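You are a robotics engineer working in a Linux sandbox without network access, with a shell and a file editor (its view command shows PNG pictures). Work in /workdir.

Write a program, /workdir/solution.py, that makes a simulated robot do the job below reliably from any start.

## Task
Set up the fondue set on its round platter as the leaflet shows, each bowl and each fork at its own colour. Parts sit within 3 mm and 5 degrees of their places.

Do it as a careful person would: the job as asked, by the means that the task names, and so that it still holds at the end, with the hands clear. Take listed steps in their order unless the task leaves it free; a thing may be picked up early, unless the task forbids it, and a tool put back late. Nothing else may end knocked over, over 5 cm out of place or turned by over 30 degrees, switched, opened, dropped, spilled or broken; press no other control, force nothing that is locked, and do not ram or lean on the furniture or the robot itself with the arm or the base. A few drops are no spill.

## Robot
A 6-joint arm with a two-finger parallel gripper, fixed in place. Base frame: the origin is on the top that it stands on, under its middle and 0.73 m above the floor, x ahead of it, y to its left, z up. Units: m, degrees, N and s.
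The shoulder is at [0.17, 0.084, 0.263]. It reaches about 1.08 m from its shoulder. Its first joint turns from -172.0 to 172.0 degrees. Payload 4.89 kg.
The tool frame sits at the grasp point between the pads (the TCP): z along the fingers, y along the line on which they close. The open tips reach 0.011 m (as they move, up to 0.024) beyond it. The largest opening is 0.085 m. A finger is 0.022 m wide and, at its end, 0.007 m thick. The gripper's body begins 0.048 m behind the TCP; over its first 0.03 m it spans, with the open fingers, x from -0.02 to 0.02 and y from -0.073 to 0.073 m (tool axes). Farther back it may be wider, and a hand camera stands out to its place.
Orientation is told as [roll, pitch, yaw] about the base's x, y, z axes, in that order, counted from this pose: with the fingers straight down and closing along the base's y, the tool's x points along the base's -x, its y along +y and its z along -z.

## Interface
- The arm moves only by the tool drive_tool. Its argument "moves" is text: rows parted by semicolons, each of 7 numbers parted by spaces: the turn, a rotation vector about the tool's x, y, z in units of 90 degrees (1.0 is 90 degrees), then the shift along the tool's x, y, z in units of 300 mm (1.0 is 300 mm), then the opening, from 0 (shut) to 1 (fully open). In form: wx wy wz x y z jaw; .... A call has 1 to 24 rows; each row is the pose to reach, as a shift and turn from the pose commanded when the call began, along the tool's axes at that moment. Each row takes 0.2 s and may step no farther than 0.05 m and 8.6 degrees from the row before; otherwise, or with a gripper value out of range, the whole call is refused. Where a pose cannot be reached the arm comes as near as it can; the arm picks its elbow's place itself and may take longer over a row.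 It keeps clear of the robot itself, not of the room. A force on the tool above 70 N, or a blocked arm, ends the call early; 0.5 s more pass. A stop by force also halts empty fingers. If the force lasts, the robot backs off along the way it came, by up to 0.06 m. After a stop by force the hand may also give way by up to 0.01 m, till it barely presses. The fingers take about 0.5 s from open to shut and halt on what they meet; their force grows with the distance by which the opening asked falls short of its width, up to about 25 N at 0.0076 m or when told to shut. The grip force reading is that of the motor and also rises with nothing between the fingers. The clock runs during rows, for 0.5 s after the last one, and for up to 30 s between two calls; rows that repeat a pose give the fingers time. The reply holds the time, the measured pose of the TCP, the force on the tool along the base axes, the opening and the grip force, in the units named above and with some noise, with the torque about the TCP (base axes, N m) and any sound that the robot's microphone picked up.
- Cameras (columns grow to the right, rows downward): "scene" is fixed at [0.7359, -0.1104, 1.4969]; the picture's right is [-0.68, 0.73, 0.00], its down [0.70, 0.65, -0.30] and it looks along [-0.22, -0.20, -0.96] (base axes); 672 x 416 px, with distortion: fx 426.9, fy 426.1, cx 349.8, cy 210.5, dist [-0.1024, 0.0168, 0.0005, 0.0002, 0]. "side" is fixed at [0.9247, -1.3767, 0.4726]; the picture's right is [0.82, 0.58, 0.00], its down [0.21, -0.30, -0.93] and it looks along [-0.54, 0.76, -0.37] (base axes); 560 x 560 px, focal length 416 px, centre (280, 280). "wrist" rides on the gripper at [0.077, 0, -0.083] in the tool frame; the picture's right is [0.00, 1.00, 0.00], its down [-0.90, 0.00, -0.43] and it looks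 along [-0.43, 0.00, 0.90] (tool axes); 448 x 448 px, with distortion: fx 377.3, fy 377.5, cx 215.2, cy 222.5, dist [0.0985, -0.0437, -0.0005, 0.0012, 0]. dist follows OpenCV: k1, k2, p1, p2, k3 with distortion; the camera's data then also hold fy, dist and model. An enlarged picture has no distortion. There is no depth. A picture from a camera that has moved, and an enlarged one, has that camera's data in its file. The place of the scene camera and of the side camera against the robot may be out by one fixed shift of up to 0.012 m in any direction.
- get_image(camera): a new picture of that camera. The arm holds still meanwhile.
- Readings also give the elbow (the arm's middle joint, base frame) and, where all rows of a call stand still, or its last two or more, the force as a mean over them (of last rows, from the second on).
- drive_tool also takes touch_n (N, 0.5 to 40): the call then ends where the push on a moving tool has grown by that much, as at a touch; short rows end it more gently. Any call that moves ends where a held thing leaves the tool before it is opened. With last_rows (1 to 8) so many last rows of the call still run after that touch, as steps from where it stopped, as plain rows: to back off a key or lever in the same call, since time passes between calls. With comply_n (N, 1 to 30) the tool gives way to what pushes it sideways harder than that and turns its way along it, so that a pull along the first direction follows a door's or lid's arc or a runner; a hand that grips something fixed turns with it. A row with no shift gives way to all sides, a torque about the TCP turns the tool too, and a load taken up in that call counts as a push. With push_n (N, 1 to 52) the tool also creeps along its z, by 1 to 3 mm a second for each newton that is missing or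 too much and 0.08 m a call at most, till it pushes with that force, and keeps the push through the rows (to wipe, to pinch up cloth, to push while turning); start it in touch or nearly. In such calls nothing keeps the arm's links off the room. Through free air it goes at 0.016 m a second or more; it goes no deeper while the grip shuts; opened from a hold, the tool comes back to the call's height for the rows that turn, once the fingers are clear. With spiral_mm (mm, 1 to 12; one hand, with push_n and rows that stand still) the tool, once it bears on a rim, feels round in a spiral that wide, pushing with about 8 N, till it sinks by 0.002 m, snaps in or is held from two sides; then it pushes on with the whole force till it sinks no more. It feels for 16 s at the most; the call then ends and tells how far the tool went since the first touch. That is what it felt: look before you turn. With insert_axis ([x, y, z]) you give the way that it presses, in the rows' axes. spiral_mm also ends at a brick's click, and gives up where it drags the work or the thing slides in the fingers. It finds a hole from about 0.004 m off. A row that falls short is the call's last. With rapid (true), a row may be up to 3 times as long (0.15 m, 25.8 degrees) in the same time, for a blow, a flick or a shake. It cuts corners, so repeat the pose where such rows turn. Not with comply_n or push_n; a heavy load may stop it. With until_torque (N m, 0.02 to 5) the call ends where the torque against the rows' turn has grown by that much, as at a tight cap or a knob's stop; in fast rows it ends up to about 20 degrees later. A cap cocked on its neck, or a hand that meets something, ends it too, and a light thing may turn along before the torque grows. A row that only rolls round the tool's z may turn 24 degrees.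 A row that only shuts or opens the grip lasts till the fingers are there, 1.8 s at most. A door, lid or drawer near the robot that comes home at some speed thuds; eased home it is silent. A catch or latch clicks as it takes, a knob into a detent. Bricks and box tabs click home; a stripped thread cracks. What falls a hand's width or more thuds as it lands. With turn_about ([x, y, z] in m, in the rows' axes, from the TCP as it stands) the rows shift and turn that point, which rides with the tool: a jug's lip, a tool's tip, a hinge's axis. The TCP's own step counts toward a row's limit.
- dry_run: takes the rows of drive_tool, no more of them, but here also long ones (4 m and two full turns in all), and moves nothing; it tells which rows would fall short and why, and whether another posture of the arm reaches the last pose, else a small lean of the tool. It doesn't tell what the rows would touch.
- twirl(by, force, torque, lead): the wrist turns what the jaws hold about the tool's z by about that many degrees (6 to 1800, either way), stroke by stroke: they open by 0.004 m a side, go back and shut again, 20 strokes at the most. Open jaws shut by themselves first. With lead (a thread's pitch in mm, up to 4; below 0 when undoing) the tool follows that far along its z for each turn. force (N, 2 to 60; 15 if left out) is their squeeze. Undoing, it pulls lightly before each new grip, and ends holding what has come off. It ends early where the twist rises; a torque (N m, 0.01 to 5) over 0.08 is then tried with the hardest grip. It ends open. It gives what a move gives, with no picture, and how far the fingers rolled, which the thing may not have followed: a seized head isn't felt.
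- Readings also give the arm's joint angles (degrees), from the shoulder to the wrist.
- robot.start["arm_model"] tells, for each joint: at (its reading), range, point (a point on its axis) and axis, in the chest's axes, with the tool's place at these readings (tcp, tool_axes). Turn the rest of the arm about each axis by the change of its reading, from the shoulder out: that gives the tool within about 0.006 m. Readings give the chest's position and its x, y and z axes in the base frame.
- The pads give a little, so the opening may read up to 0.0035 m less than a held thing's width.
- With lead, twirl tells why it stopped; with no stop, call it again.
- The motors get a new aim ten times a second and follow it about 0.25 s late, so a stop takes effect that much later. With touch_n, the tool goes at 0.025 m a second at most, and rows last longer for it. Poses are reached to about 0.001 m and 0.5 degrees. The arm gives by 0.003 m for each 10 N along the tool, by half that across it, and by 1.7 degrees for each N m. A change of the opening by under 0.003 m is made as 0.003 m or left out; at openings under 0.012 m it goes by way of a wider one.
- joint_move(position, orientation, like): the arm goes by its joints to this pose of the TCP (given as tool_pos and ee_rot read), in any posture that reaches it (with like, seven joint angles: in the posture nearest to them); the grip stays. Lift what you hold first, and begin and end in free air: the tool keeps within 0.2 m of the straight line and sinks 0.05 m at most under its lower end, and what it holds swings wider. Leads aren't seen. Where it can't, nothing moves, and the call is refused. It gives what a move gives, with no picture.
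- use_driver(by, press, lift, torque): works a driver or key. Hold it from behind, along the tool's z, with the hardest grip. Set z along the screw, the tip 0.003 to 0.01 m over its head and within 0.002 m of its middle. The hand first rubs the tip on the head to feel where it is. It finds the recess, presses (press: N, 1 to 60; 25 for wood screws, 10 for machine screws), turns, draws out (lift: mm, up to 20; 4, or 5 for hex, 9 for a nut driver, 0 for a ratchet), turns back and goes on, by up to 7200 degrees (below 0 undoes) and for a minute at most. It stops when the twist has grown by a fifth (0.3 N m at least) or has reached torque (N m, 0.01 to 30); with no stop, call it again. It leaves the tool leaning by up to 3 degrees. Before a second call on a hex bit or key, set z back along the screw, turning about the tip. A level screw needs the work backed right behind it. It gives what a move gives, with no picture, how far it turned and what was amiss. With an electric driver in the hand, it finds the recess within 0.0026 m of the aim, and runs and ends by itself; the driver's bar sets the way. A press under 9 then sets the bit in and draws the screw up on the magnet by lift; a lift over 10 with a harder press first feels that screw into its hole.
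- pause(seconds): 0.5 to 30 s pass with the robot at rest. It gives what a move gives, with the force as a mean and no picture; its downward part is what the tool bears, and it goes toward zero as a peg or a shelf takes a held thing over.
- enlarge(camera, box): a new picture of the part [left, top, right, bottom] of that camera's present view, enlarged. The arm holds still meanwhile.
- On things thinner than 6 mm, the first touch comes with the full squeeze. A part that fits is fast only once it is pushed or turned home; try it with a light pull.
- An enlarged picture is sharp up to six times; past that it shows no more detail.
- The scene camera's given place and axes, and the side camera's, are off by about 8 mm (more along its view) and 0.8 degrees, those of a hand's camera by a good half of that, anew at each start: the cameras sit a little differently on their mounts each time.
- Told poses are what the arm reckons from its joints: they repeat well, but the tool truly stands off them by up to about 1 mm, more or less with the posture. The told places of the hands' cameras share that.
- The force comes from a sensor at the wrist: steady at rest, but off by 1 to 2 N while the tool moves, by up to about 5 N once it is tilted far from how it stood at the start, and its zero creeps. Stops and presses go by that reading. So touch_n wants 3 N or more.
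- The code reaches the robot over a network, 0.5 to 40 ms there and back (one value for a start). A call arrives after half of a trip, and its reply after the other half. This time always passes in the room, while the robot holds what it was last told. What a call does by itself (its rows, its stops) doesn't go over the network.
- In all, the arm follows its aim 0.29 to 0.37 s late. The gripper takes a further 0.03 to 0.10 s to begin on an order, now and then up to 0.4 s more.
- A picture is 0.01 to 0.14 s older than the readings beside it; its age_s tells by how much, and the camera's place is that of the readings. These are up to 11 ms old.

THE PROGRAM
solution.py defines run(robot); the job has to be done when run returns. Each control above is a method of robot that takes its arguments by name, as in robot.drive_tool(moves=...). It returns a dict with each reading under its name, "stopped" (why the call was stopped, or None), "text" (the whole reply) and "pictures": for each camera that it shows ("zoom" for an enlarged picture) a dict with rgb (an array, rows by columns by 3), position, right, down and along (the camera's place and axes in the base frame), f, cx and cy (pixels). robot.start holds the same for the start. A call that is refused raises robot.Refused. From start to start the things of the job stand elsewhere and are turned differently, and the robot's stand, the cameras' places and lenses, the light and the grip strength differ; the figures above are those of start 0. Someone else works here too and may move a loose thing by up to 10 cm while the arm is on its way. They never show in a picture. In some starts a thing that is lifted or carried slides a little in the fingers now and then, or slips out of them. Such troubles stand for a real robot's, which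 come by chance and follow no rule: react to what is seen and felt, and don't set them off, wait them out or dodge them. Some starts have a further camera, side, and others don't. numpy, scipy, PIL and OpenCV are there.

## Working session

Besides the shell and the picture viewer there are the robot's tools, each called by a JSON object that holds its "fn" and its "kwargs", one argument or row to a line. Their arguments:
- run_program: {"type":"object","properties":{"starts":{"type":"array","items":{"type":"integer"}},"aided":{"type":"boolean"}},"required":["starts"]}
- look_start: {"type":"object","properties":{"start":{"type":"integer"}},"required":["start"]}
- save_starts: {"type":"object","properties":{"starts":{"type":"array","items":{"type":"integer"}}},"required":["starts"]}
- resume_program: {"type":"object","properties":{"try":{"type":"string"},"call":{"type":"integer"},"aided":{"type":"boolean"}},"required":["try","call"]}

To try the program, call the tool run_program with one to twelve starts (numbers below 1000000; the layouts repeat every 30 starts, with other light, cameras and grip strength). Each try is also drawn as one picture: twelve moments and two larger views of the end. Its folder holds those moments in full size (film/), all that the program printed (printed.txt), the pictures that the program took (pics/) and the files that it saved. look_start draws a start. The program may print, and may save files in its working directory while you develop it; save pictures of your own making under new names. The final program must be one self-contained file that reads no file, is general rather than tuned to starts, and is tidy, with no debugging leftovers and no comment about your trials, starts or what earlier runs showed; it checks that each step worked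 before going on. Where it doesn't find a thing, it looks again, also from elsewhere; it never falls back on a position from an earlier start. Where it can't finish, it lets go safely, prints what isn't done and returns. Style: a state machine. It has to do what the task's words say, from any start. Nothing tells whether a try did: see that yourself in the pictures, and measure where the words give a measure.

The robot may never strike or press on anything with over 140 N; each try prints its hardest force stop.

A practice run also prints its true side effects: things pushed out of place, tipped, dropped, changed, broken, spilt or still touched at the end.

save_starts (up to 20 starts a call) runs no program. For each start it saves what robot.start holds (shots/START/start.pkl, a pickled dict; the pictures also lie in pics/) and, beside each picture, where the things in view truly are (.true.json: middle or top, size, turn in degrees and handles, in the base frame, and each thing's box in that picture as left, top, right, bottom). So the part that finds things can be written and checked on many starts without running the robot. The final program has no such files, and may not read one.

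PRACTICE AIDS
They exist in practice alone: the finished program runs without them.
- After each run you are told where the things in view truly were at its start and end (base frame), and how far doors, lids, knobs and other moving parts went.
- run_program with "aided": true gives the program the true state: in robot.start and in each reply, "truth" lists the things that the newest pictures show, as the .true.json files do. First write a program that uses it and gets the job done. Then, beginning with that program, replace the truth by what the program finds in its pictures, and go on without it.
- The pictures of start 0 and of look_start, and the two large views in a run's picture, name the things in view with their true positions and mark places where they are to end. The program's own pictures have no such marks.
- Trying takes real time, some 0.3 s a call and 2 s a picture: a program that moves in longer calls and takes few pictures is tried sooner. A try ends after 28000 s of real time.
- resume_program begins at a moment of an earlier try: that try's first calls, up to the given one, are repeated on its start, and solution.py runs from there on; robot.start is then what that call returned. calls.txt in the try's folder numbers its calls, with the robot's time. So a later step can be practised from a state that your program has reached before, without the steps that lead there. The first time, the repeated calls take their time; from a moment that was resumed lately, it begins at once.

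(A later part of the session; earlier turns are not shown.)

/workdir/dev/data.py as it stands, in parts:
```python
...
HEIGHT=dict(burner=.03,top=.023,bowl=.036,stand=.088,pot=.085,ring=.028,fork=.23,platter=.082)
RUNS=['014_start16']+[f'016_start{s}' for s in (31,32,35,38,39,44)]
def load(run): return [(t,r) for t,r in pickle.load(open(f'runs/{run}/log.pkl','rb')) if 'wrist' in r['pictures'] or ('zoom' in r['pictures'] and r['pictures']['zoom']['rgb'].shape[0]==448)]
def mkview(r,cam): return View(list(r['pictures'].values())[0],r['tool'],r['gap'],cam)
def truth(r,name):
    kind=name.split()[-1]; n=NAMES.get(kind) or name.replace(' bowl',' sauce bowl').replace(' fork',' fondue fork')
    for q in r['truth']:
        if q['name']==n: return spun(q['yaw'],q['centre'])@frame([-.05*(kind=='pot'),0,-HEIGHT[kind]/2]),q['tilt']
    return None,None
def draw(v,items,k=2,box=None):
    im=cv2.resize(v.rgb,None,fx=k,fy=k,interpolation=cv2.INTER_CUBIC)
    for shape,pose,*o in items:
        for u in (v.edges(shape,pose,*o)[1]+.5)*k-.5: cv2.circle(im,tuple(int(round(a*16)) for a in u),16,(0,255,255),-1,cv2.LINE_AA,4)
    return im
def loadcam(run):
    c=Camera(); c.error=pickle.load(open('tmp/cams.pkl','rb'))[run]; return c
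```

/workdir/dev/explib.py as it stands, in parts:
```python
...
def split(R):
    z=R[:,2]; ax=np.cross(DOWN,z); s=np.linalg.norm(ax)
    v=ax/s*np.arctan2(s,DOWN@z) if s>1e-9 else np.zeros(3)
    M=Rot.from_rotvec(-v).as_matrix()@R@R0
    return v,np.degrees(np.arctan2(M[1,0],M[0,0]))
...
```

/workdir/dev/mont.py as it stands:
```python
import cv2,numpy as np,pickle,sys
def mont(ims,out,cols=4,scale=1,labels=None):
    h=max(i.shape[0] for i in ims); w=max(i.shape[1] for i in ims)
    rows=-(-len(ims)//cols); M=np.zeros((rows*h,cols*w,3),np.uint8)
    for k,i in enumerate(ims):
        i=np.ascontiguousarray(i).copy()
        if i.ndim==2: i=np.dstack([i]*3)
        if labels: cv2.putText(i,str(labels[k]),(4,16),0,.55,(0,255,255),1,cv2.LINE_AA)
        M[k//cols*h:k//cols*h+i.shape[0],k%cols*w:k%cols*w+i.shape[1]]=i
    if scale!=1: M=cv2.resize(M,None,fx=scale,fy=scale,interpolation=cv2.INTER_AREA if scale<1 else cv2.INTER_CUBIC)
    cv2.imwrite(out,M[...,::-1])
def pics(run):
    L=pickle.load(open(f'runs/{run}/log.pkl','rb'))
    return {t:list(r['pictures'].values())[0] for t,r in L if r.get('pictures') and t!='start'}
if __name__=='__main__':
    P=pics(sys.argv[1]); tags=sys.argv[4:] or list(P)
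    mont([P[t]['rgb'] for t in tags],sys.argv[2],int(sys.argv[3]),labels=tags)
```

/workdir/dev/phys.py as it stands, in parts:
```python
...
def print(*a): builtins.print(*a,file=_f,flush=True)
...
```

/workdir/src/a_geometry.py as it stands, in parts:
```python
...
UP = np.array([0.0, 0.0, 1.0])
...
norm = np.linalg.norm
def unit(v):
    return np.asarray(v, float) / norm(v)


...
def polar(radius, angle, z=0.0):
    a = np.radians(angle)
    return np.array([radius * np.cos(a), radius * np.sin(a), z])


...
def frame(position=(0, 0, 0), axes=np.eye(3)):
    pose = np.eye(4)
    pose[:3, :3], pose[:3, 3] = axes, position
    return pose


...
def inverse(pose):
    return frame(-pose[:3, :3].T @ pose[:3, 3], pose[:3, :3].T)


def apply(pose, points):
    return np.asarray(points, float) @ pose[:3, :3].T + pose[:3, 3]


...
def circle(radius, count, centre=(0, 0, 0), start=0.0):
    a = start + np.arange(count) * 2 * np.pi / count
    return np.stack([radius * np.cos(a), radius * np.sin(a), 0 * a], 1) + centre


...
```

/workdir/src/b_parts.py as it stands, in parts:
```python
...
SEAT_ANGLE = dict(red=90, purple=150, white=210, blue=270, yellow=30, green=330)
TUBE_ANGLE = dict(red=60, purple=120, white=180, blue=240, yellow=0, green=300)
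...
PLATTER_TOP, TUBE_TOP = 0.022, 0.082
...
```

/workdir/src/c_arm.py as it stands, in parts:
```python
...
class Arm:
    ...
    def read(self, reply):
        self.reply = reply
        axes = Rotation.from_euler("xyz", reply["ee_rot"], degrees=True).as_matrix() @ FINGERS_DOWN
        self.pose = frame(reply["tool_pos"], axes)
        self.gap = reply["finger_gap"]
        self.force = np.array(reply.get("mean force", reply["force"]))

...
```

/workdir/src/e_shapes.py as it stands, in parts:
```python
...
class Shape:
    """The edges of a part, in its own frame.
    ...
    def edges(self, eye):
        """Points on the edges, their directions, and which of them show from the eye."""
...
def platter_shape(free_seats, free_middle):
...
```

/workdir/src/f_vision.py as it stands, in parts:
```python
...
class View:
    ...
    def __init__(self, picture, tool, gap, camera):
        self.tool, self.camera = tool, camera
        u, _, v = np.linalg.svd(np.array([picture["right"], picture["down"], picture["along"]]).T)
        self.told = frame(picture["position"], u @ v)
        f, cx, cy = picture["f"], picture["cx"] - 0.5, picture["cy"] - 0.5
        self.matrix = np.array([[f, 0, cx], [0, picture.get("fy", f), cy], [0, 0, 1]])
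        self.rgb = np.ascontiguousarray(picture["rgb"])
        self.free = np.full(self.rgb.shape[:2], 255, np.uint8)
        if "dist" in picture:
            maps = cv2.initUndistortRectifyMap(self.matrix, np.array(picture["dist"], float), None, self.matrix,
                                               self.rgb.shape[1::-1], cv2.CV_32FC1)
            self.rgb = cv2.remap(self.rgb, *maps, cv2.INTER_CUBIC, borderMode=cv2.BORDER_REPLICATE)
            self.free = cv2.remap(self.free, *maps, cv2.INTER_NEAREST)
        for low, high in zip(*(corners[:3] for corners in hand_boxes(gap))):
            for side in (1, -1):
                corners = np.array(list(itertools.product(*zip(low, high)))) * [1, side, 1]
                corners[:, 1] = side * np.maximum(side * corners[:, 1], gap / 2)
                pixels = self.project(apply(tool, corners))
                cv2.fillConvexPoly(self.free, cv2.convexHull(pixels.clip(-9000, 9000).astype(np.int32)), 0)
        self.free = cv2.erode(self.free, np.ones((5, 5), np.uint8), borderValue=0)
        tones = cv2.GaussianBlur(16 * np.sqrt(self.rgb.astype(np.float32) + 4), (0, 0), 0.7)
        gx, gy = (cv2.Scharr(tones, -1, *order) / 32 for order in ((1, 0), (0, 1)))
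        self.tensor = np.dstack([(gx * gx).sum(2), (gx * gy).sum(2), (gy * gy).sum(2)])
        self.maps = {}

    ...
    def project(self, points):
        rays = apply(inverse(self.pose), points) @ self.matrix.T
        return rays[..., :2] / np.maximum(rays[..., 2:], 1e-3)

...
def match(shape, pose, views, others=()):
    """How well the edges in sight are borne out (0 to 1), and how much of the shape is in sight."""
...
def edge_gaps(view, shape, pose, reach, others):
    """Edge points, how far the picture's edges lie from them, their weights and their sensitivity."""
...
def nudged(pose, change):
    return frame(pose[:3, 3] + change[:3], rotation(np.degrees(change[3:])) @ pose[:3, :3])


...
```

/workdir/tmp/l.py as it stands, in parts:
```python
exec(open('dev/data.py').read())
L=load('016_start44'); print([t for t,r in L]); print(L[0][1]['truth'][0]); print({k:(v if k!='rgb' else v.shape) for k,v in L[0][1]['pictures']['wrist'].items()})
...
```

View /workdir/tmp/b.png

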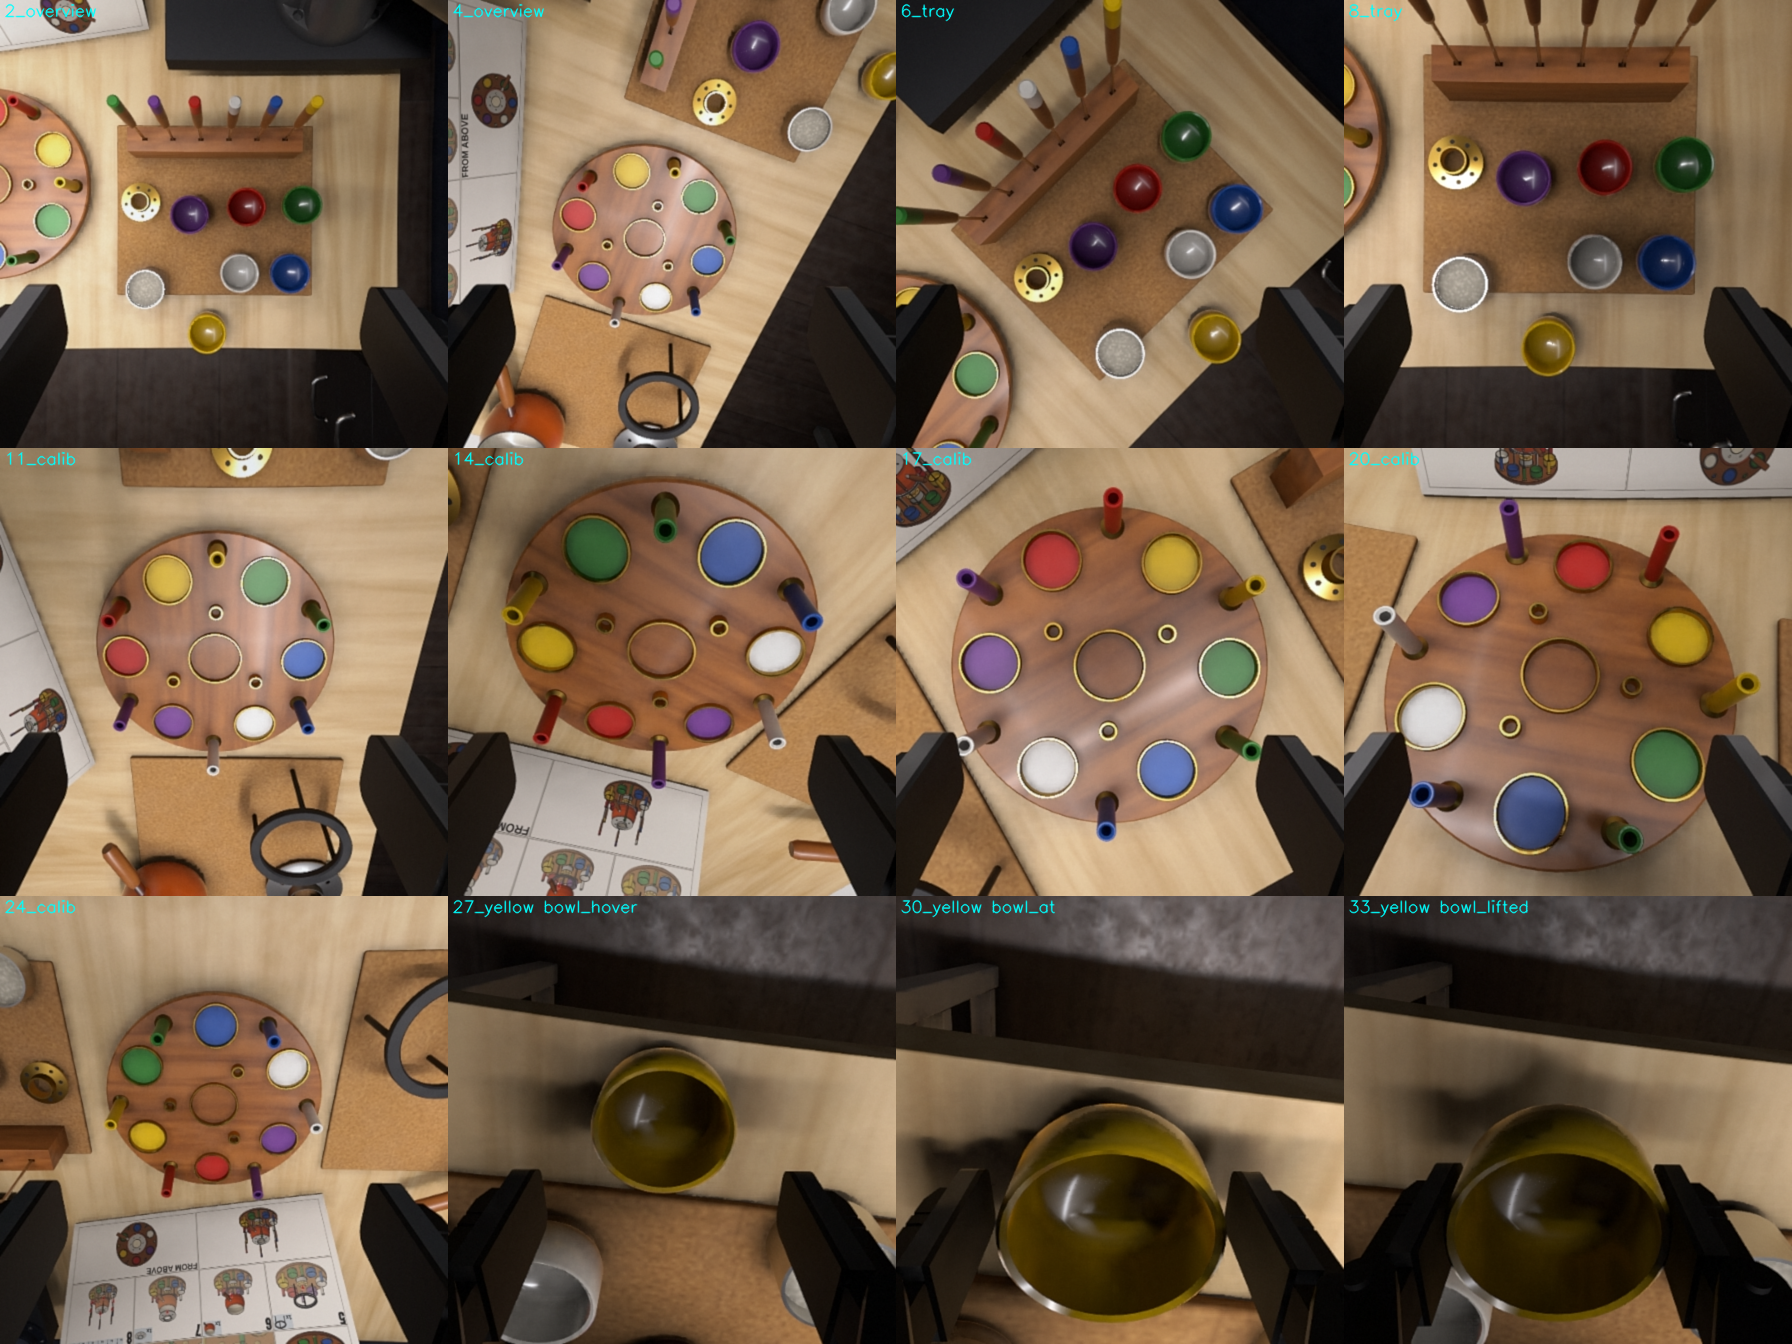

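```bash
cd /workdir; cat > dev/prof.py <<'E'
exec(open('dev/data.py').read())
def evidence(inst,rs,zs,centre=(0,0,0),n=48):
    """edge evidence of level circles; returns near, far maps"""
    out=np.zeros((2,len(zs),len(rs))); cnt=np.zeros_like(out)+1e-6
    o=circle(1.,n,start=.1); t=np.cross(UP,o)
    R,Z=np.meshgrid(rs,zs)
    P=R[...,None,None]*o+Z[...,None,None]*UP+np.array(centre)
    for v,pose in inst:
        W=apply(pose,P.reshape(-1,3)); D=np.broadcast_to(t,P.shape).reshape(-1,3)@pose[:3,:3].T
        px=v.project(W); run=v.project(W+1e-4*D)-px; nr=run[:,::-1]*[1,-1]/(norm(run,axis=1)[:,None]+1e-12)
        px3=px.reshape(len(zs),-1,2).astype(np.float32); nr=nr.reshape(len(zs),-1,2)
        T=cv2.remap(v.tensor,px3,None,cv2.INTER_LINEAR); free=cv2.remap(v.free,px3,None,cv2.INTER_LINEAR)==255
        pw=np.maximum(T[...,0]*nr[...,0]**2+2*T[...,1]*nr[...,0]*nr[...,1]+T[...,2]*nr[...,1]**2,0); tot=T[...,0]+T[...,2]+1e-6
        e=((pw/tot)**6*np.sqrt(tot)/(np.sqrt(tot)+15)*free).reshape(P.shape[:3]); free=free.reshape(P.shape[:3])
        eye=apply(inverse(pose),v.pose[:3,3]); near=((eye-P)*o).sum(-1)>0
        for k,m in enumerate((near,~near)): out[k]+=(e*m).sum(-1); cnt[k]+=(free*m).sum(-1)
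    return out/np.maximum(cnt,20)
def plot(E,rs,zs,title,k=4):
    im=cv2.applyColorMap(np.clip(E[::-1]/.7*255,0,255).astype(np.uint8),cv2.COLORMAP_TURBO)[...,::-1]
    im=cv2.resize(im,None,fx=k,fy=k,interpolation=cv2.INTER_NEAREST).copy()
    from scipy.ndimage import maximum_filter
    pk=np.argwhere((maximum_filter(E,7)==E)&(E>.22)); pk=sorted(pk,key=lambda p:-E[p[0],p[1]])[:8]
    print(title,[(round(float(rs[j]*1000),1),round(float(zs[i]*1000),1),round(float(E[i,j]),2)) for i,j in pk])
    for i,j in pk: cv2.putText(im,f'{rs[j]*1000:.1f},{zs[i]*1000:.1f}',(max(0,j*k-60),(len(zs)-1-i)*k),0,.4,(255,255,255),1)
    return im
def instances(kind,suffixes,runs=RUNS):
    I=[]
    for run in runs:
        cam=loadcam(run)
        for tag,r in load(run):
            p=tag.split('_')
            if len(p)==3 and p[1].split()[-1]==kind and p[2] in suffixes:
                T,tilt=truth(r,p[1])
                if T is not None and tilt<=1: I.append((mkview(r,cam),T,run,tag))
    return I
E
cat > tmp/p1.py <<'E'
exec(open('dev/prof.py').read())
ims=[];lab=[]
for kind,(r0,r1,z0,z1) in dict(burner=(.012,.034,-.003,.034),top=(.008,.034,-.003,.028),bowl=(.012,.034,-.003,.04)).items():
    I=instances(kind,('hover','done','at'))[:70]; print(kind,len(I))
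    rs=np.arange(r0,r1,.00025); zs=np.arange(z0,z1,.00025)
    E=evidence([i[:2] for i in I],rs,zs,n=32)
    for k in (0,1): ims.append(plot(E[k],rs,zs,kind+' '+('near','far')[k],3)); lab.append(kind+' '+('near','far')[k])
mont(ims,'tmp/a.png',6,labels=lab)
E
time python3 tmp/p1.py
```

```text
burner 23
burner near [(28.8, 30.3, 0.43), (27.8, 28.0, 0.41), (26.5, 30.0, 0.38), (26.5, 19.5, 0.32), (28.5, 1.8, 0.28), (28.0, -3.0, 0.27), (28.8, 12.8, 0.26), (28.8, 19.3, 0.26)]
burner far [(27.5, 29.3, 0.48), (29.8, 19.0, 0.38), (32.0, 3.8, 0.27)]
top 26
top near [(14.0, 23.5, 0.48), (30.8, 10.8, 0.47), (14.0, 21.3, 0.46), (14.8, 8.5, 0.46), (14.3, 6.8, 0.46), (15.3, 9.5, 0.46), (15.5, 23.0, 0.42)]
top far [(13.0, 24.0, 0.45), (13.3, 23.0, 0.45), (12.8, 26.3, 0.45), (14.0, 5.5, 0.42), (30.3, 7.5, 0.38)]
bowl 70
bowl near [(28.5, 36.3, 0.36), (26.8, 35.0, 0.36), (28.3, 10.3, 0.35), (28.8, 24.3, 0.25), (28.8, 25.5, 0.25), (29.0, 27.5, 0.25), (29.0, 30.8, 0.25), (29.0, 29.3, 0.24)]
bowl far [(28.3, 35.3, 0.4)]
real	0m11.457s
user	0m17.555s
sys	0m1.313s
```

```bash
cd /workdir; cat > tmp/p2.py <<'E'
exec(open('dev/prof.py').read())
import sys
kinds=sys.argv[1].split(','); run=sys.argv[2]; suf=sys.argv[3].split(',')
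ims=[];lab=[]
for kind in kinds:
    I=instances(kind,suf,[run])[:len(suf)] if kind!='bowl' else instances(kind,suf,[run])[2*len(suf):3*len(suf)]
    for v,T,run,tag in I:
        P=fit(SHAPES[kind],T,[v],[.002,.002,.001,1,1,8],.0025)
        ims.append(draw(v,[(SHAPES[kind],P)],1.33) if len(sys.argv)<5 else cv2.resize(v.rgb,None,fx=1.33,fy=1.33,interpolation=cv2.INTER_CUBIC)); lab.append(f'{tag} {(P-T)[:3,3]*1000} {match(SHAPES[kind],P,[v])[0]:.2f}')
mont(ims,'tmp/a.png',len(suf),labels=lab)
E
python3 tmp/p2.py burner,top,bowl 016_start44 hover,lifted,done
```

```text
(no output)
```

View /workdir/tmp/a.png

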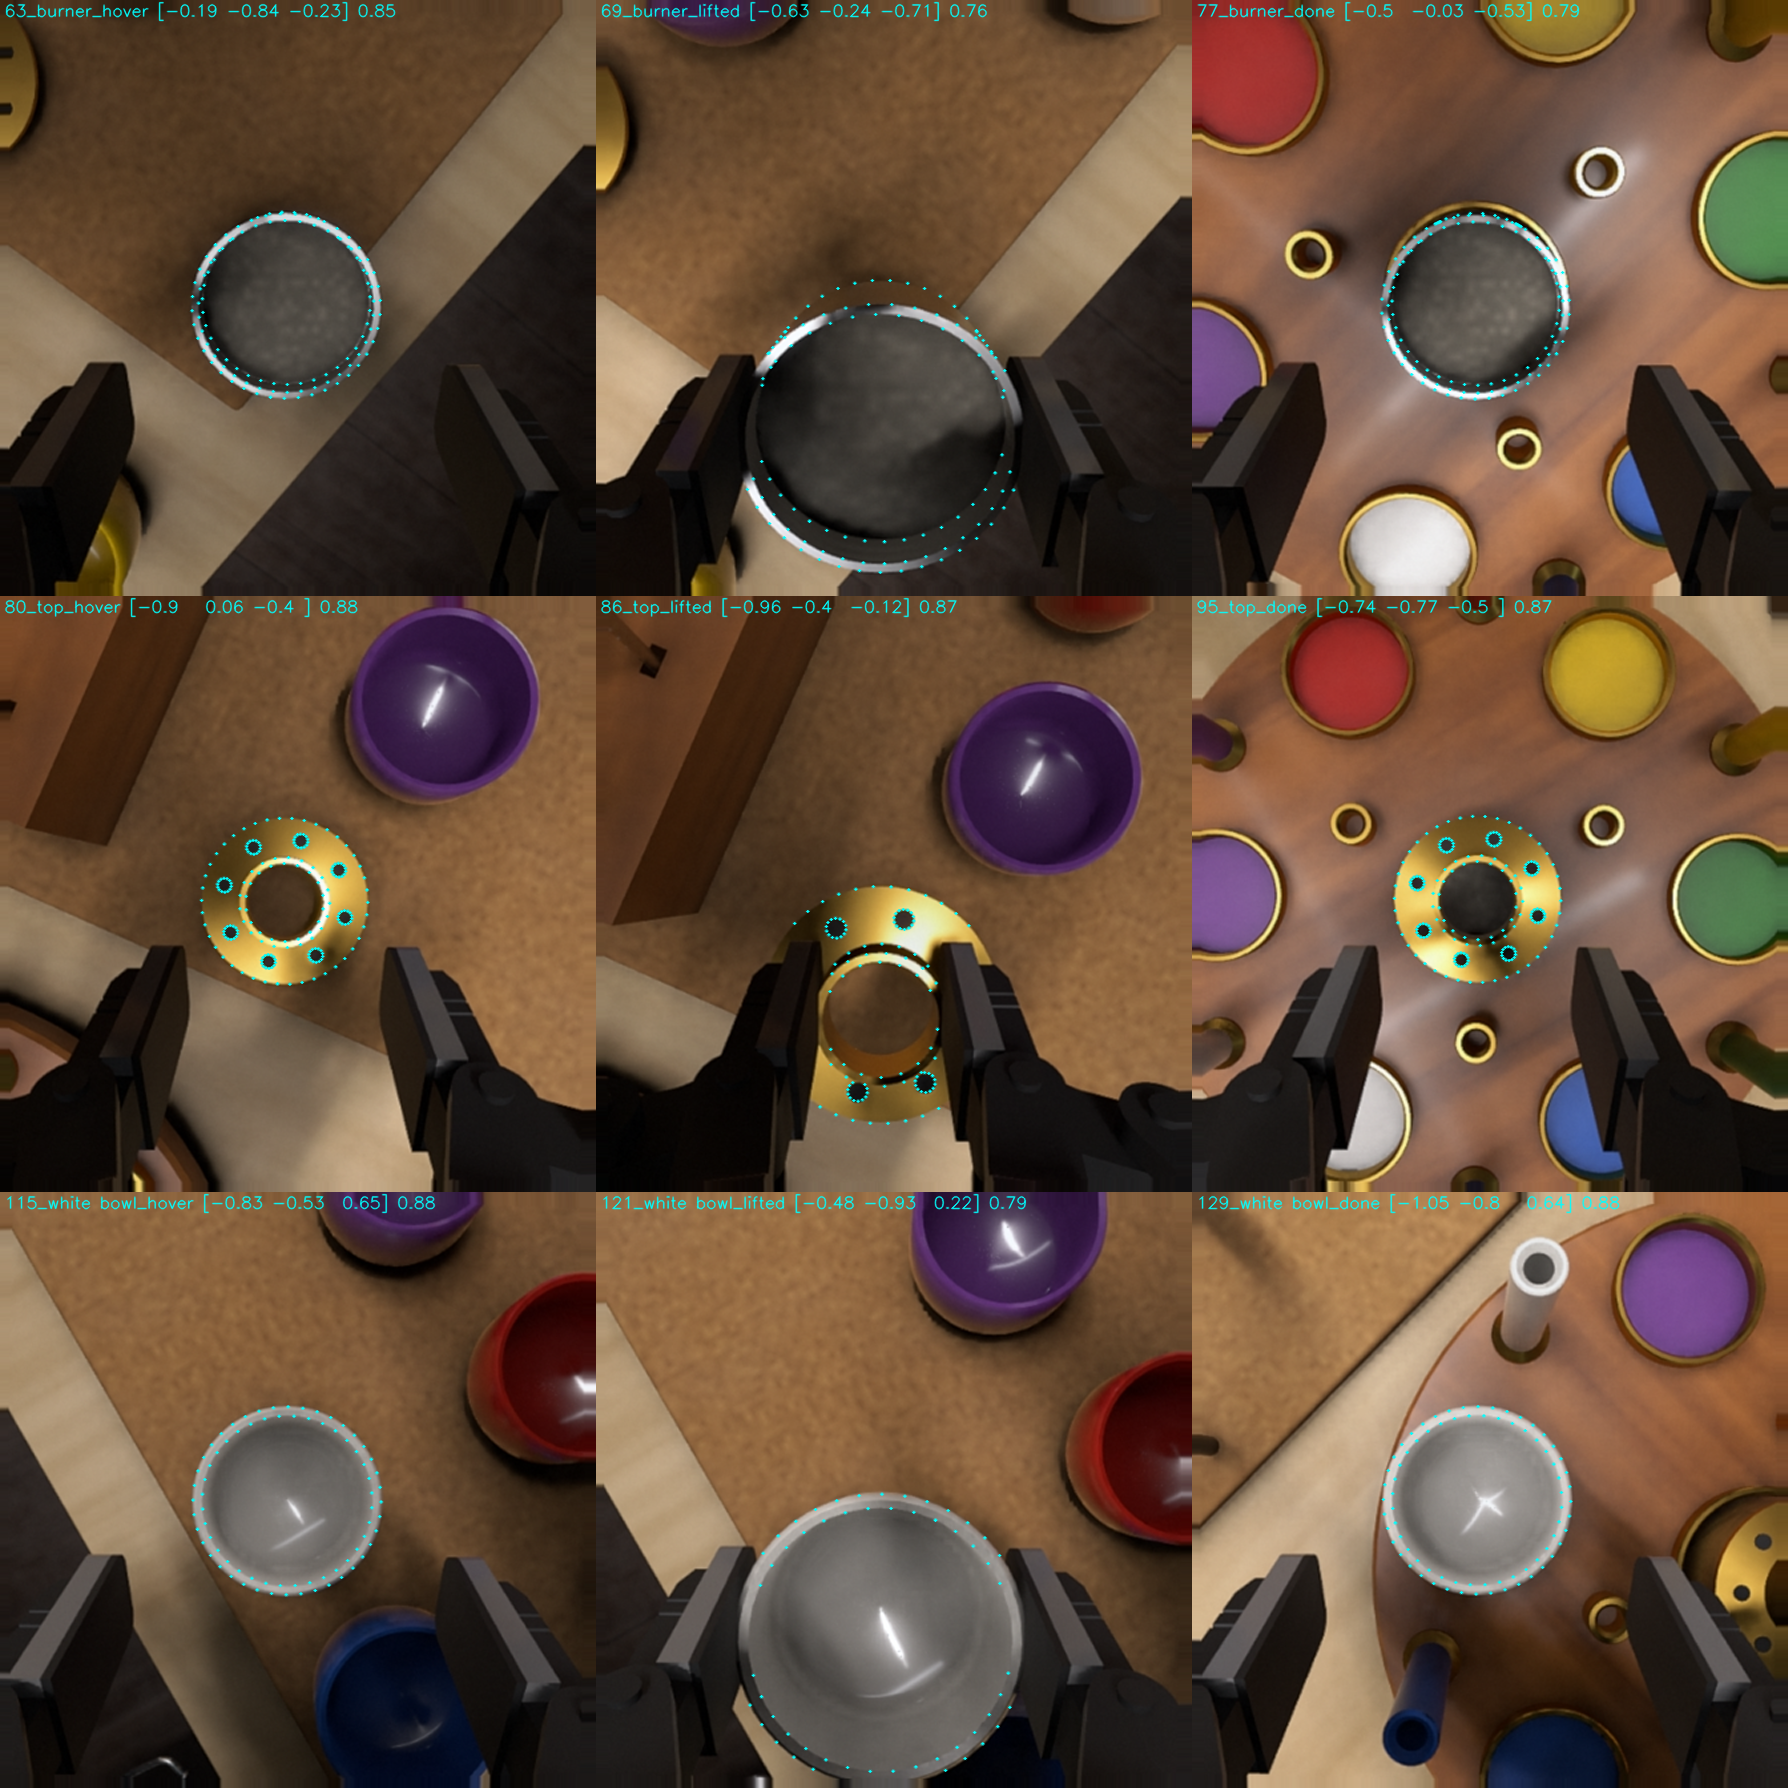

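```bash
cd /workdir; python3 tmp/p2.py stand,pot,ring 016_start44 view,hover,lifted,done; python3 - <<'E'
import cv2
a=cv2.imread('/workdir/tmp/a.png'); cv2.imwrite('/workdir/tmp/a.png',cv2.resize(a,None,fx=.8,fy=.8,interpolation=cv2.INTER_AREA))
E
```

```text
(no output)
```

View /workdir/tmp/a.png

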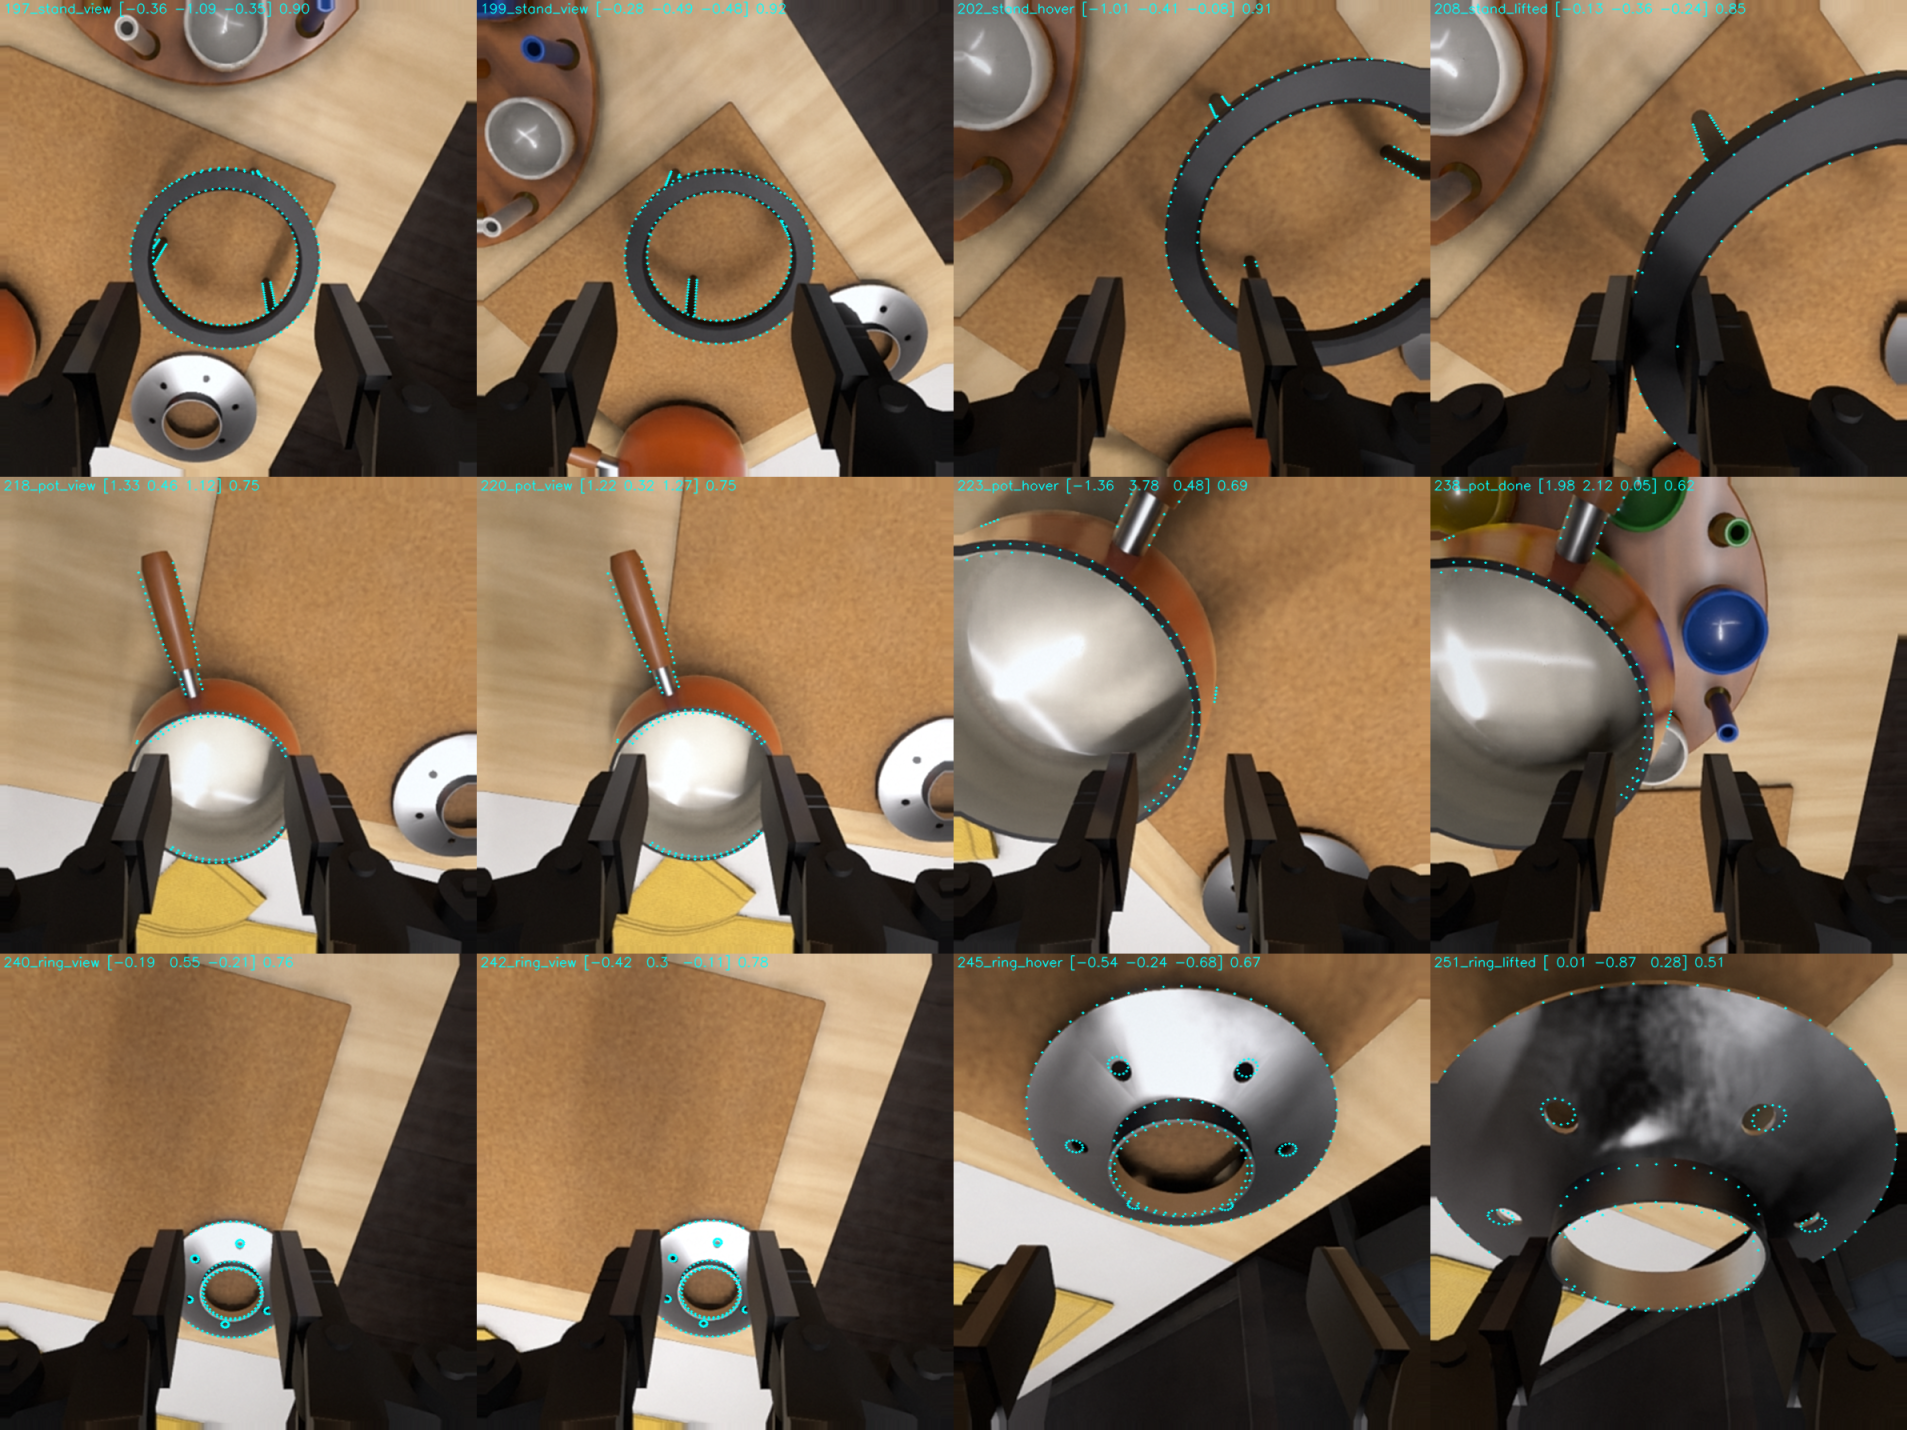

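```bash
cd /workdir; cat > dev/bundle.py <<'E'
exec(open('dev/data.py').read())
from scipy.spatial import cKDTree
def groups(kind,maxd=.33,minshare=.25,runs=RUNS,maxtilt=0,skip=('lifted','over','low'),per=8):
    G=[]
    for run in runs:
        cam=loadcam(run); L=load(run); V={}
        names=[kind] if kind not in('bowl','fork') else [f'{c} {kind}' for c in SEAT_ANGLE if c!='purple']
        for name in names:
            cur={}
            for tag,r in L:
                T,tilt=truth(r,name)
                if T is None or tilt>maxtilt: continue
                if name in tag and tag.endswith(skip): continue
                p=list(r['pictures'].values())[0]; d=T[:3,3]+HEIGHT[kind]*UP-p['position']
                if norm(d)>maxd or unit(d)@p['along']<.85: continue
                if tag not in V: V[tag]=mkview(r,cam)
                v=V[tag]; oth=[]
                for n in ['burner','top','stand','pot','ring']+[f'{c} {k}' for c in SEAT_ANGLE for k in('bowl','fork')]:
                    Q,tl=truth(r,n)
                    if n!=name and Q is not None: oth.append((n.split()[-1],Q))
                if kind!='platter' or True:
                    sh=SHAPES[kind] if kind!='platter' else platter_shape(SEAT_ANGLE,True)
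                    if v.edges(sh,T,oth)[3]<minshare: continue
                cur.setdefault(tuple(np.round(T[:3,3],3)),[T,[],name,run])[1].append((v,oth,tag,norm(d)))
            for g in cur.values():
                g[1]=sorted(g[1],key=lambda e:e[3]); g[1]=g[1][:per]; G.append(g)
    return G
def bundle(build,p0,G,sig=(.0008,.0008,.0005,.4,.4,1.5),iters=5,prior=.002,stages=(.0012,.001,.0007,.0005,.0005,.0005,.0005)):
    names=list(p0); p=np.array([p0[n] for n in names],float); P=[g[0] for g in G]
    basis=np.diag(np.r_[sig[:3],np.radians(sig[3:])]); A=[np.zeros(6) for g in G]
    for it,stage in enumerate(stages):
        sh=build(**dict(zip(names,p))); shs=[build(**dict(zip(names,p+1e-7*np.eye(len(p))[k]))) for k in range(len(p))]
        H=np.eye(len(p))/prior**2; b=-(p-np.array([p0[n] for n in names]))/prior**2; back=[]; sc=[]
        for gi,g in enumerate(G):
            for rep in range(3):
                n=len(p); N=np.zeros((6+n,6+n)); s=np.zeros(6+n); N[:6,:6]=np.eye(6); s[:6]=-A[gi]
                for v,oth,tag,d in g[1]:
                    pts,gaps,w,slope=edge_gaps(v,sh,P[gi],stage if rep or it else .0025,oth)
                    if not len(pts): continue
                    J=np.zeros((len(pts),n))
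                    if rep==2:
                        eye=apply(inverse(P[gi]),v.pose[:3,3]); base=sh.edges(eye)[0]; idx=cKDTree(apply(P[gi],base)).query(pts)[1]
                        for k,x in enumerate(shs):
                            e=x.edges(eye)[0]
                            if e.shape==base.shape: J[:,k]=(((e-base)[idx]@P[gi][:3,:3].T)*slope).sum(1)/1e-7
                    rows=np.c_[np.c_[slope,np.cross(pts-P[gi][:3,3],slope)]@basis,J]
                    N+=rows.T@(rows*w[:,None]); s+=rows.T@(gaps*w)
                K=np.linalg.inv(N[:6,:6]); A[gi]=A[gi]+K@s[:6]; P[gi]=nudged(g[0],basis@A[gi])
            H+=N[6:,6:]-N[6:,:6]@K@N[:6,6:]; b+=s[6:]-N[6:,:6]@K@s[:6]; back.append(K@N[:6,6:])
            sc.append(np.mean([match(sh,P[gi],[v],oth)[0] for v,oth,*_ in g[1]]))
        dp=np.linalg.solve(H,b); p=p+dp
        for gi,g in enumerate(G): A[gi]=A[gi]-back[gi]@dp; P[gi]=nudged(g[0],basis@A[gi])
    sd=np.sqrt(np.diag(np.linalg.inv(H))); D=np.array([basis@a for a in A])
    print(' '.join(f'{n}={x*1000:.2f}({s*1000:.2f})' for n,x,s in zip(names,p,sd)))
    print('  groups',len(G),'match',round(np.mean(sc),3),'pose mean',D.mean(0)[:3]*1000,np.degrees(D.mean(0)[3:]),'sd',D.std(0)[:3]*1000,np.degrees(D.std(0)[3:]))
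    return dict(zip(names,p)),P
E
cat > tmp/b1.py <<'E'
exec(open('dev/bundle.py').read())
def burner(ro,ri,rw,zw,rf,zf):
    return Shape(rims=[(ro,.030,ALL),(ri,.030,ALL),(rw,zw,FAR),(rf,zf,NEAR)],bodies=[(frame(),[(ro,.002),(ro,.028)])],covers=[(.030,.027,.029),(.0228,0,.029),(.012,0,.0285)])
bundle(burner,dict(ro=.029,ri=.027,rw=.027,zw=.023,rf=.029,zf=.0005),groups('burner'))
def top(ro,zo,rc,ri,rb,zb,rd,cd,zd,zl,rl,zi):
    return Shape(rims=[(ro,zo,ALL),(rc,.023,ALL),(ri,.023,ALL),(rb,zb,NEAR),(rl,zl,NEAR),(ri,zi,FAR)]+[(rd,zd,ALL,polar(cd,a)) for a in range(0,360,45)],covers=[(.023,.013,.0152),(.016,.013,.015)])
bundle(top,dict(ro=.030,zo=.009,rc=.015,ri=.013,rb=.0155,zb=.009,rd=.0025,cd=.0225,zd=.0092,zl=.006,rl=.030,zi=.007),groups('top'))
def bowl(ro,zo,ri,zi,r1,r2,r3,r4,rf,zf):
    return Shape(rims=[(ro,zo,ALL),(ri,zi,ALL),(rf,zf,NEAR)],bodies=[(frame(),[(r1,.006),(r2,.012),(r3,.020),(r4,.034)])],covers=[(.034,0,.0288),(.020,0,.0288),(.012,0,.0273)])
bundle(bowl,dict(ro=.0283,zo=.036,ri=.0256,zi=.036,r1=.023,r2=.0275,r3=.029,r4=.029,rf=.022,zf=0.),groups('bowl',per=5))
def stand(ro,ri,ro2,zo2,ri2,zi2,rl,cl):
    return Shape(rims=[(ro,.088,ALL),(ri,.088,ALL),(ro2,zo2,NEAR),(ri2,zi2,FAR)],bodies=[(frame(polar(cl,a)),[(rl,.014),(rl,.078)]) for a in(0,120,240)],covers=[(.0879,.0535,.0658),(.0791,.0525,.0655)])
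bundle(stand,dict(ro=.066,ri=.0535,ro2=.066,zo2=.078,ri2=.052,zi2=.078,rl=.0037,cl=.059),groups('stand',.4,maxtilt=1))
E
time python3 tmp/b1.py
```

```text
ro=28.91(0.05) ri=26.88(0.05) rw=27.15(0.15) zw=22.07(0.46) rf=28.56(0.19) zf=0.41(0.68)
  groups 17 match 0.766 pose mean [ 0.1  -0.19 -0.05] [ 0.02  0.01 -0.  ] sd [0.51 0.66 0.17] [0.07 0.09 0.  ]
ro=29.97(0.04) zo=8.35(0.17) rc=15.01(0.05) ri=12.96(0.05) rb=15.70(0.14) zb=10.65(0.52) rd=2.41(0.02) cd=22.44(0.03) zd=10.03(0.13) zl=8.08(0.52) rl=29.94(0.12) zi=7.72(0.27)
  groups 17 match 0.793 pose mean [-0.17 -0.08 -0.24] [-0.06  0.01 -0.18] sd [0.51 0.93 0.24] [0.08 0.07 0.29]
ro=28.55(0.02) zo=35.15(0.09) ri=25.98(0.02) zi=34.68(0.08) r1=25.52(0.38) r2=28.71(0.12) r3=28.84(0.07) r4=28.84(0.08) rf=24.06(0.23) zf=1.69(0.45)
  groups 80 match 0.764 pose mean [-0.09 -0.24 -0.  ] [ 0.04 -0.02  0.  ] sd [0.51 0.73 0.18] [0.1  0.08 0.  ]
ro=65.50(0.07) ri=53.75(0.06) ro2=65.66(0.13) zo2=78.19(0.76) ri2=51.95(0.10) zi2=78.49(0.27) rl=3.62(0.07) cl=58.80(0.15)
  groups 11 match 0.859 pose mean [-0.2  -0.28 -0.12] [ 0.02 -0.05  0.09] sd [0.44 0.66 0.21] [0.19 0.13 0.25]
real	0m29.553s
user	0m30.055s
sys	0m1.179s
```

```bash
cd /workdir; cat > tmp/b2.py <<'E'
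exec(open('dev/bundle.py').read())
def platter(R,Z,ct,rt,rti,zti,rtf,ztf,cs,rso,zso,rsi,zsi,rsb,zsb,rsf,zsf,cl,rlo,rli,zl,rmo,zmo,rmi,zmi,rco,zco,rtb):
    rims=[(R,Z,ALL),(rmo,zmo,ALL),(rmi,zmi,ALL)]
    for a in TUBE_ANGLE.values():
        m=polar(ct,a); rims+=[(rt,TUBE_TOP,ALL,m),(rti,zti,FAR,m),(rtf,ztf,NEAR,m),(rco,zco,NEAR,m)]
    for a in SEAT_ANGLE.values():
        m=polar(cs,a); rims+=[(rso,zso,ALL,m),(rsi,zsi,NEAR,m),(rsb,zsb,FAR,m),(rsf,zsf,NEAR,m)]
    for a in (0,120,240): rims+=[(rlo,zl,ALL,polar(cl,a)),(rli,zl,ALL,polar(cl,a))]
    return Shape(rims,[(frame(polar(ct,a)),[(rtb,.035),(rtb,.08)]) for a in TUBE_ANGLE.values()])
p=dict(R=.145,Z=.021,ct=.1255,rt=.0074,rti=.004,zti=.08,rtf=.0045,ztf=.081,cs=.1075,rso=.0268,zso=.028,rsi=.0246,zsi=.028,rsb=.0236,zsb=.022,rsf=.0268,zsf=.022,cl=.059,rlo=.0082,rli=.0057,zl=.034,rmo=.0325,zmo=.028,rmi=.030,zmi=.028,rco=.0105,zco=.024,rtb=.0074)
for rep in range(2):
    G=groups('platter',.5,.15,per=60)
    for g in G: g[1]=[e for e in g[1] if e[2].endswith(('calib','platter')) or (e[2].endswith('done') and ('burner' in e[2] or 'top' in e[2] or 'bowl' in e[2]))]
    G=[g for g in G if len(g[1])>3]
    p,P=bundle(platter,p,G,stages=(.001,.0007,.0005,.0005))
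    cams={}; sh=platter(**p)
    for g,Q in zip(G,P):
        if g[3] in cams: continue
        cam=g[1][0][0].camera; old=cam.error.copy(); V=[e[0] for e in g[1] if e[2].endswith(('calib','platter'))]
        if len(V)<5: continue
        Q=fit(sh,g[0],V,[.003,.003,1e-5,1e-3,1e-3,1],.0025,camera=cam); cams[g[3]]=cam.error
        print(g[3],len(V),cam.error[:3]*1000,np.degrees(cam.error[3:]),(cam.error-old)[:3]*1000,(Q-g[0])[:3,3]*1000)
    c=pickle.load(open('tmp/cams.pkl','rb')); c.update(cams); pickle.dump(c,open('tmp/cams.pkl','wb'))
g=G[-1]; mont([draw(e[0],[(sh,P[-1],e[1])],2) for e in (g[1][0],g[1][3])],'tmp/a.png',2)
E
time python3 tmp/b2.py
```

```text
R=145.10(0.05) Z=20.03(0.14) ct=125.60(0.03) rt=7.27(0.03) rti=3.93(0.05) zti=80.86(0.15) rtf=4.14(0.05) ztf=81.87(0.16) cs=107.70(0.02) rso=26.95(0.02) zso=28.60(0.10) rsi=24.69(0.04) zsi=27.71(0.16) rsb=23.86(0.04) zsb=24.11(0.14) rsf=26.90(0.04) zsf=22.32(0.15) cl=58.82(0.03) rlo=8.25(0.03) rli=5.62(0.03) zl=33.92(0.12) rmo=32.74(0.03) zmo=29.96(0.18) rmi=30.51(0.03) zmi=29.92(0.16) rco=10.53(0.06) zco=22.56(0.19) rtb=7.02(0.02)
  groups 7 match 0.864 pose mean [ 0.02 -0.41 -0.83] [-0.04 -0.04  0.12] sd [0.55 0.72 0.09] [0.01 0.04 0.24]
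014_start16 10 [-2.54  3.13 -6.79] [ 0.01 -0.05 -0.29] [-0.07  0.22 -0.79] [ 0.55  0.32 -0.  ]
016_start31 8 [ 1.76 -6.44  4.95] [-0.35 -0.17  0.02] [ 0.02 -0.42 -0.59] [ 1.08 -0.28 -0.  ]
016_start32 8 [-1.51  0.37 -2.  ] [-0.04 -0.12 -0.07] [ 0.01 -0.29 -0.72] [ 0.18 -1.37 -0.  ]
016_start35 8 [ -2.96  -3.6  -11.17] [ 0.38  0.1  -0.28] [ 0.1  -0.31 -0.76] [-0.35  0.36 -0.  ]
016_start38 8 [ 4.42  3.29 12.63] [-0.43  0.1  -0.56] [ 0.09 -0.38 -0.71] [-0.15 -1.49 -0.  ]
016_start39 8 [ 1.68 -0.18  7.79] [-0.33  0.27 -0.29] [-0.06 -0.44 -0.68] [ 0.36 -0.18 -0.  ]
016_start44 8 [0.11 2.94 8.94] [-0.23  0.06 -0.55] [ 0.06 -0.38 -0.65] [-0.62  0.09 -0.  ]
R=145.23(0.05) Z=20.19(0.14) ct=125.75(0.03) rt=7.25(0.03) rti=3.95(0.05) zti=80.95(0.15) rtf=4.13(0.05) ztf=82.00(0.16) cs=107.89(0.02) rso=27.22(0.02) zso=29.58(0.09) rsi=24.72(0.04) zsi=27.68(0.16) rsb=23.90(0.04) zsb=24.12(0.14) rsf=26.94(0.04) zsf=22.36(0.15) cl=58.90(0.03) rlo=8.26(0.03) rli=5.62(0.03) zl=33.96(0.12) rmo=32.83(0.03) zmo=30.72(0.18) rmi=30.55(0.03) zmi=29.98(0.16) rco=10.53(0.06) zco=22.59(0.19) rtb=7.02(0.02)
  groups 7 match 0.859 pose mean [ 0.05 -0.41 -0.62] [-0.05 -0.02  0.23] sd [0.54 0.71 0.09] [0.01 0.04 0.28]
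014_start16 10 [-2.58  3.19 -7.32] [ 0.01 -0.04 -0.28] [-0.03  0.05 -0.53] [ 0.51  0.31 -0.  ]
016_start31 8 [ 1.76 -6.54  4.43] [-0.36 -0.17 -0.02] [-0.   -0.09 -0.52] [ 1.08 -0.28 -0.  ]
016_start32 8 [-1.53  0.26 -2.56] [-0.06 -0.11 -0.12] [-0.02 -0.11 -0.56] [ 0.18 -1.36 -0.  ]
016_start35 8 [ -3.02  -3.65 -11.72] [ 0.37  0.11 -0.33] [-0.05 -0.05 -0.55] [-0.34  0.36 -0.  ]
016_start38 8 [ 4.39  3.27 12.07] [-0.44  0.11 -0.62] [-0.03 -0.02 -0.56] [-0.13 -1.48 -0.  ]
016_start39 8 [ 1.67 -0.22  7.2 ] [-0.34  0.27 -0.34] [-0.01 -0.05 -0.58] [ 0.36 -0.17 -0.  ]
016_start44 8 [0.1  2.89 8.36] [-0.24  0.07 -0.63] [-0.01 -0.06 -0.57] [-0.61  0.1  -0.  ]
real	0m38.340s
user	1m2.120s
sys	0m1.279s
```

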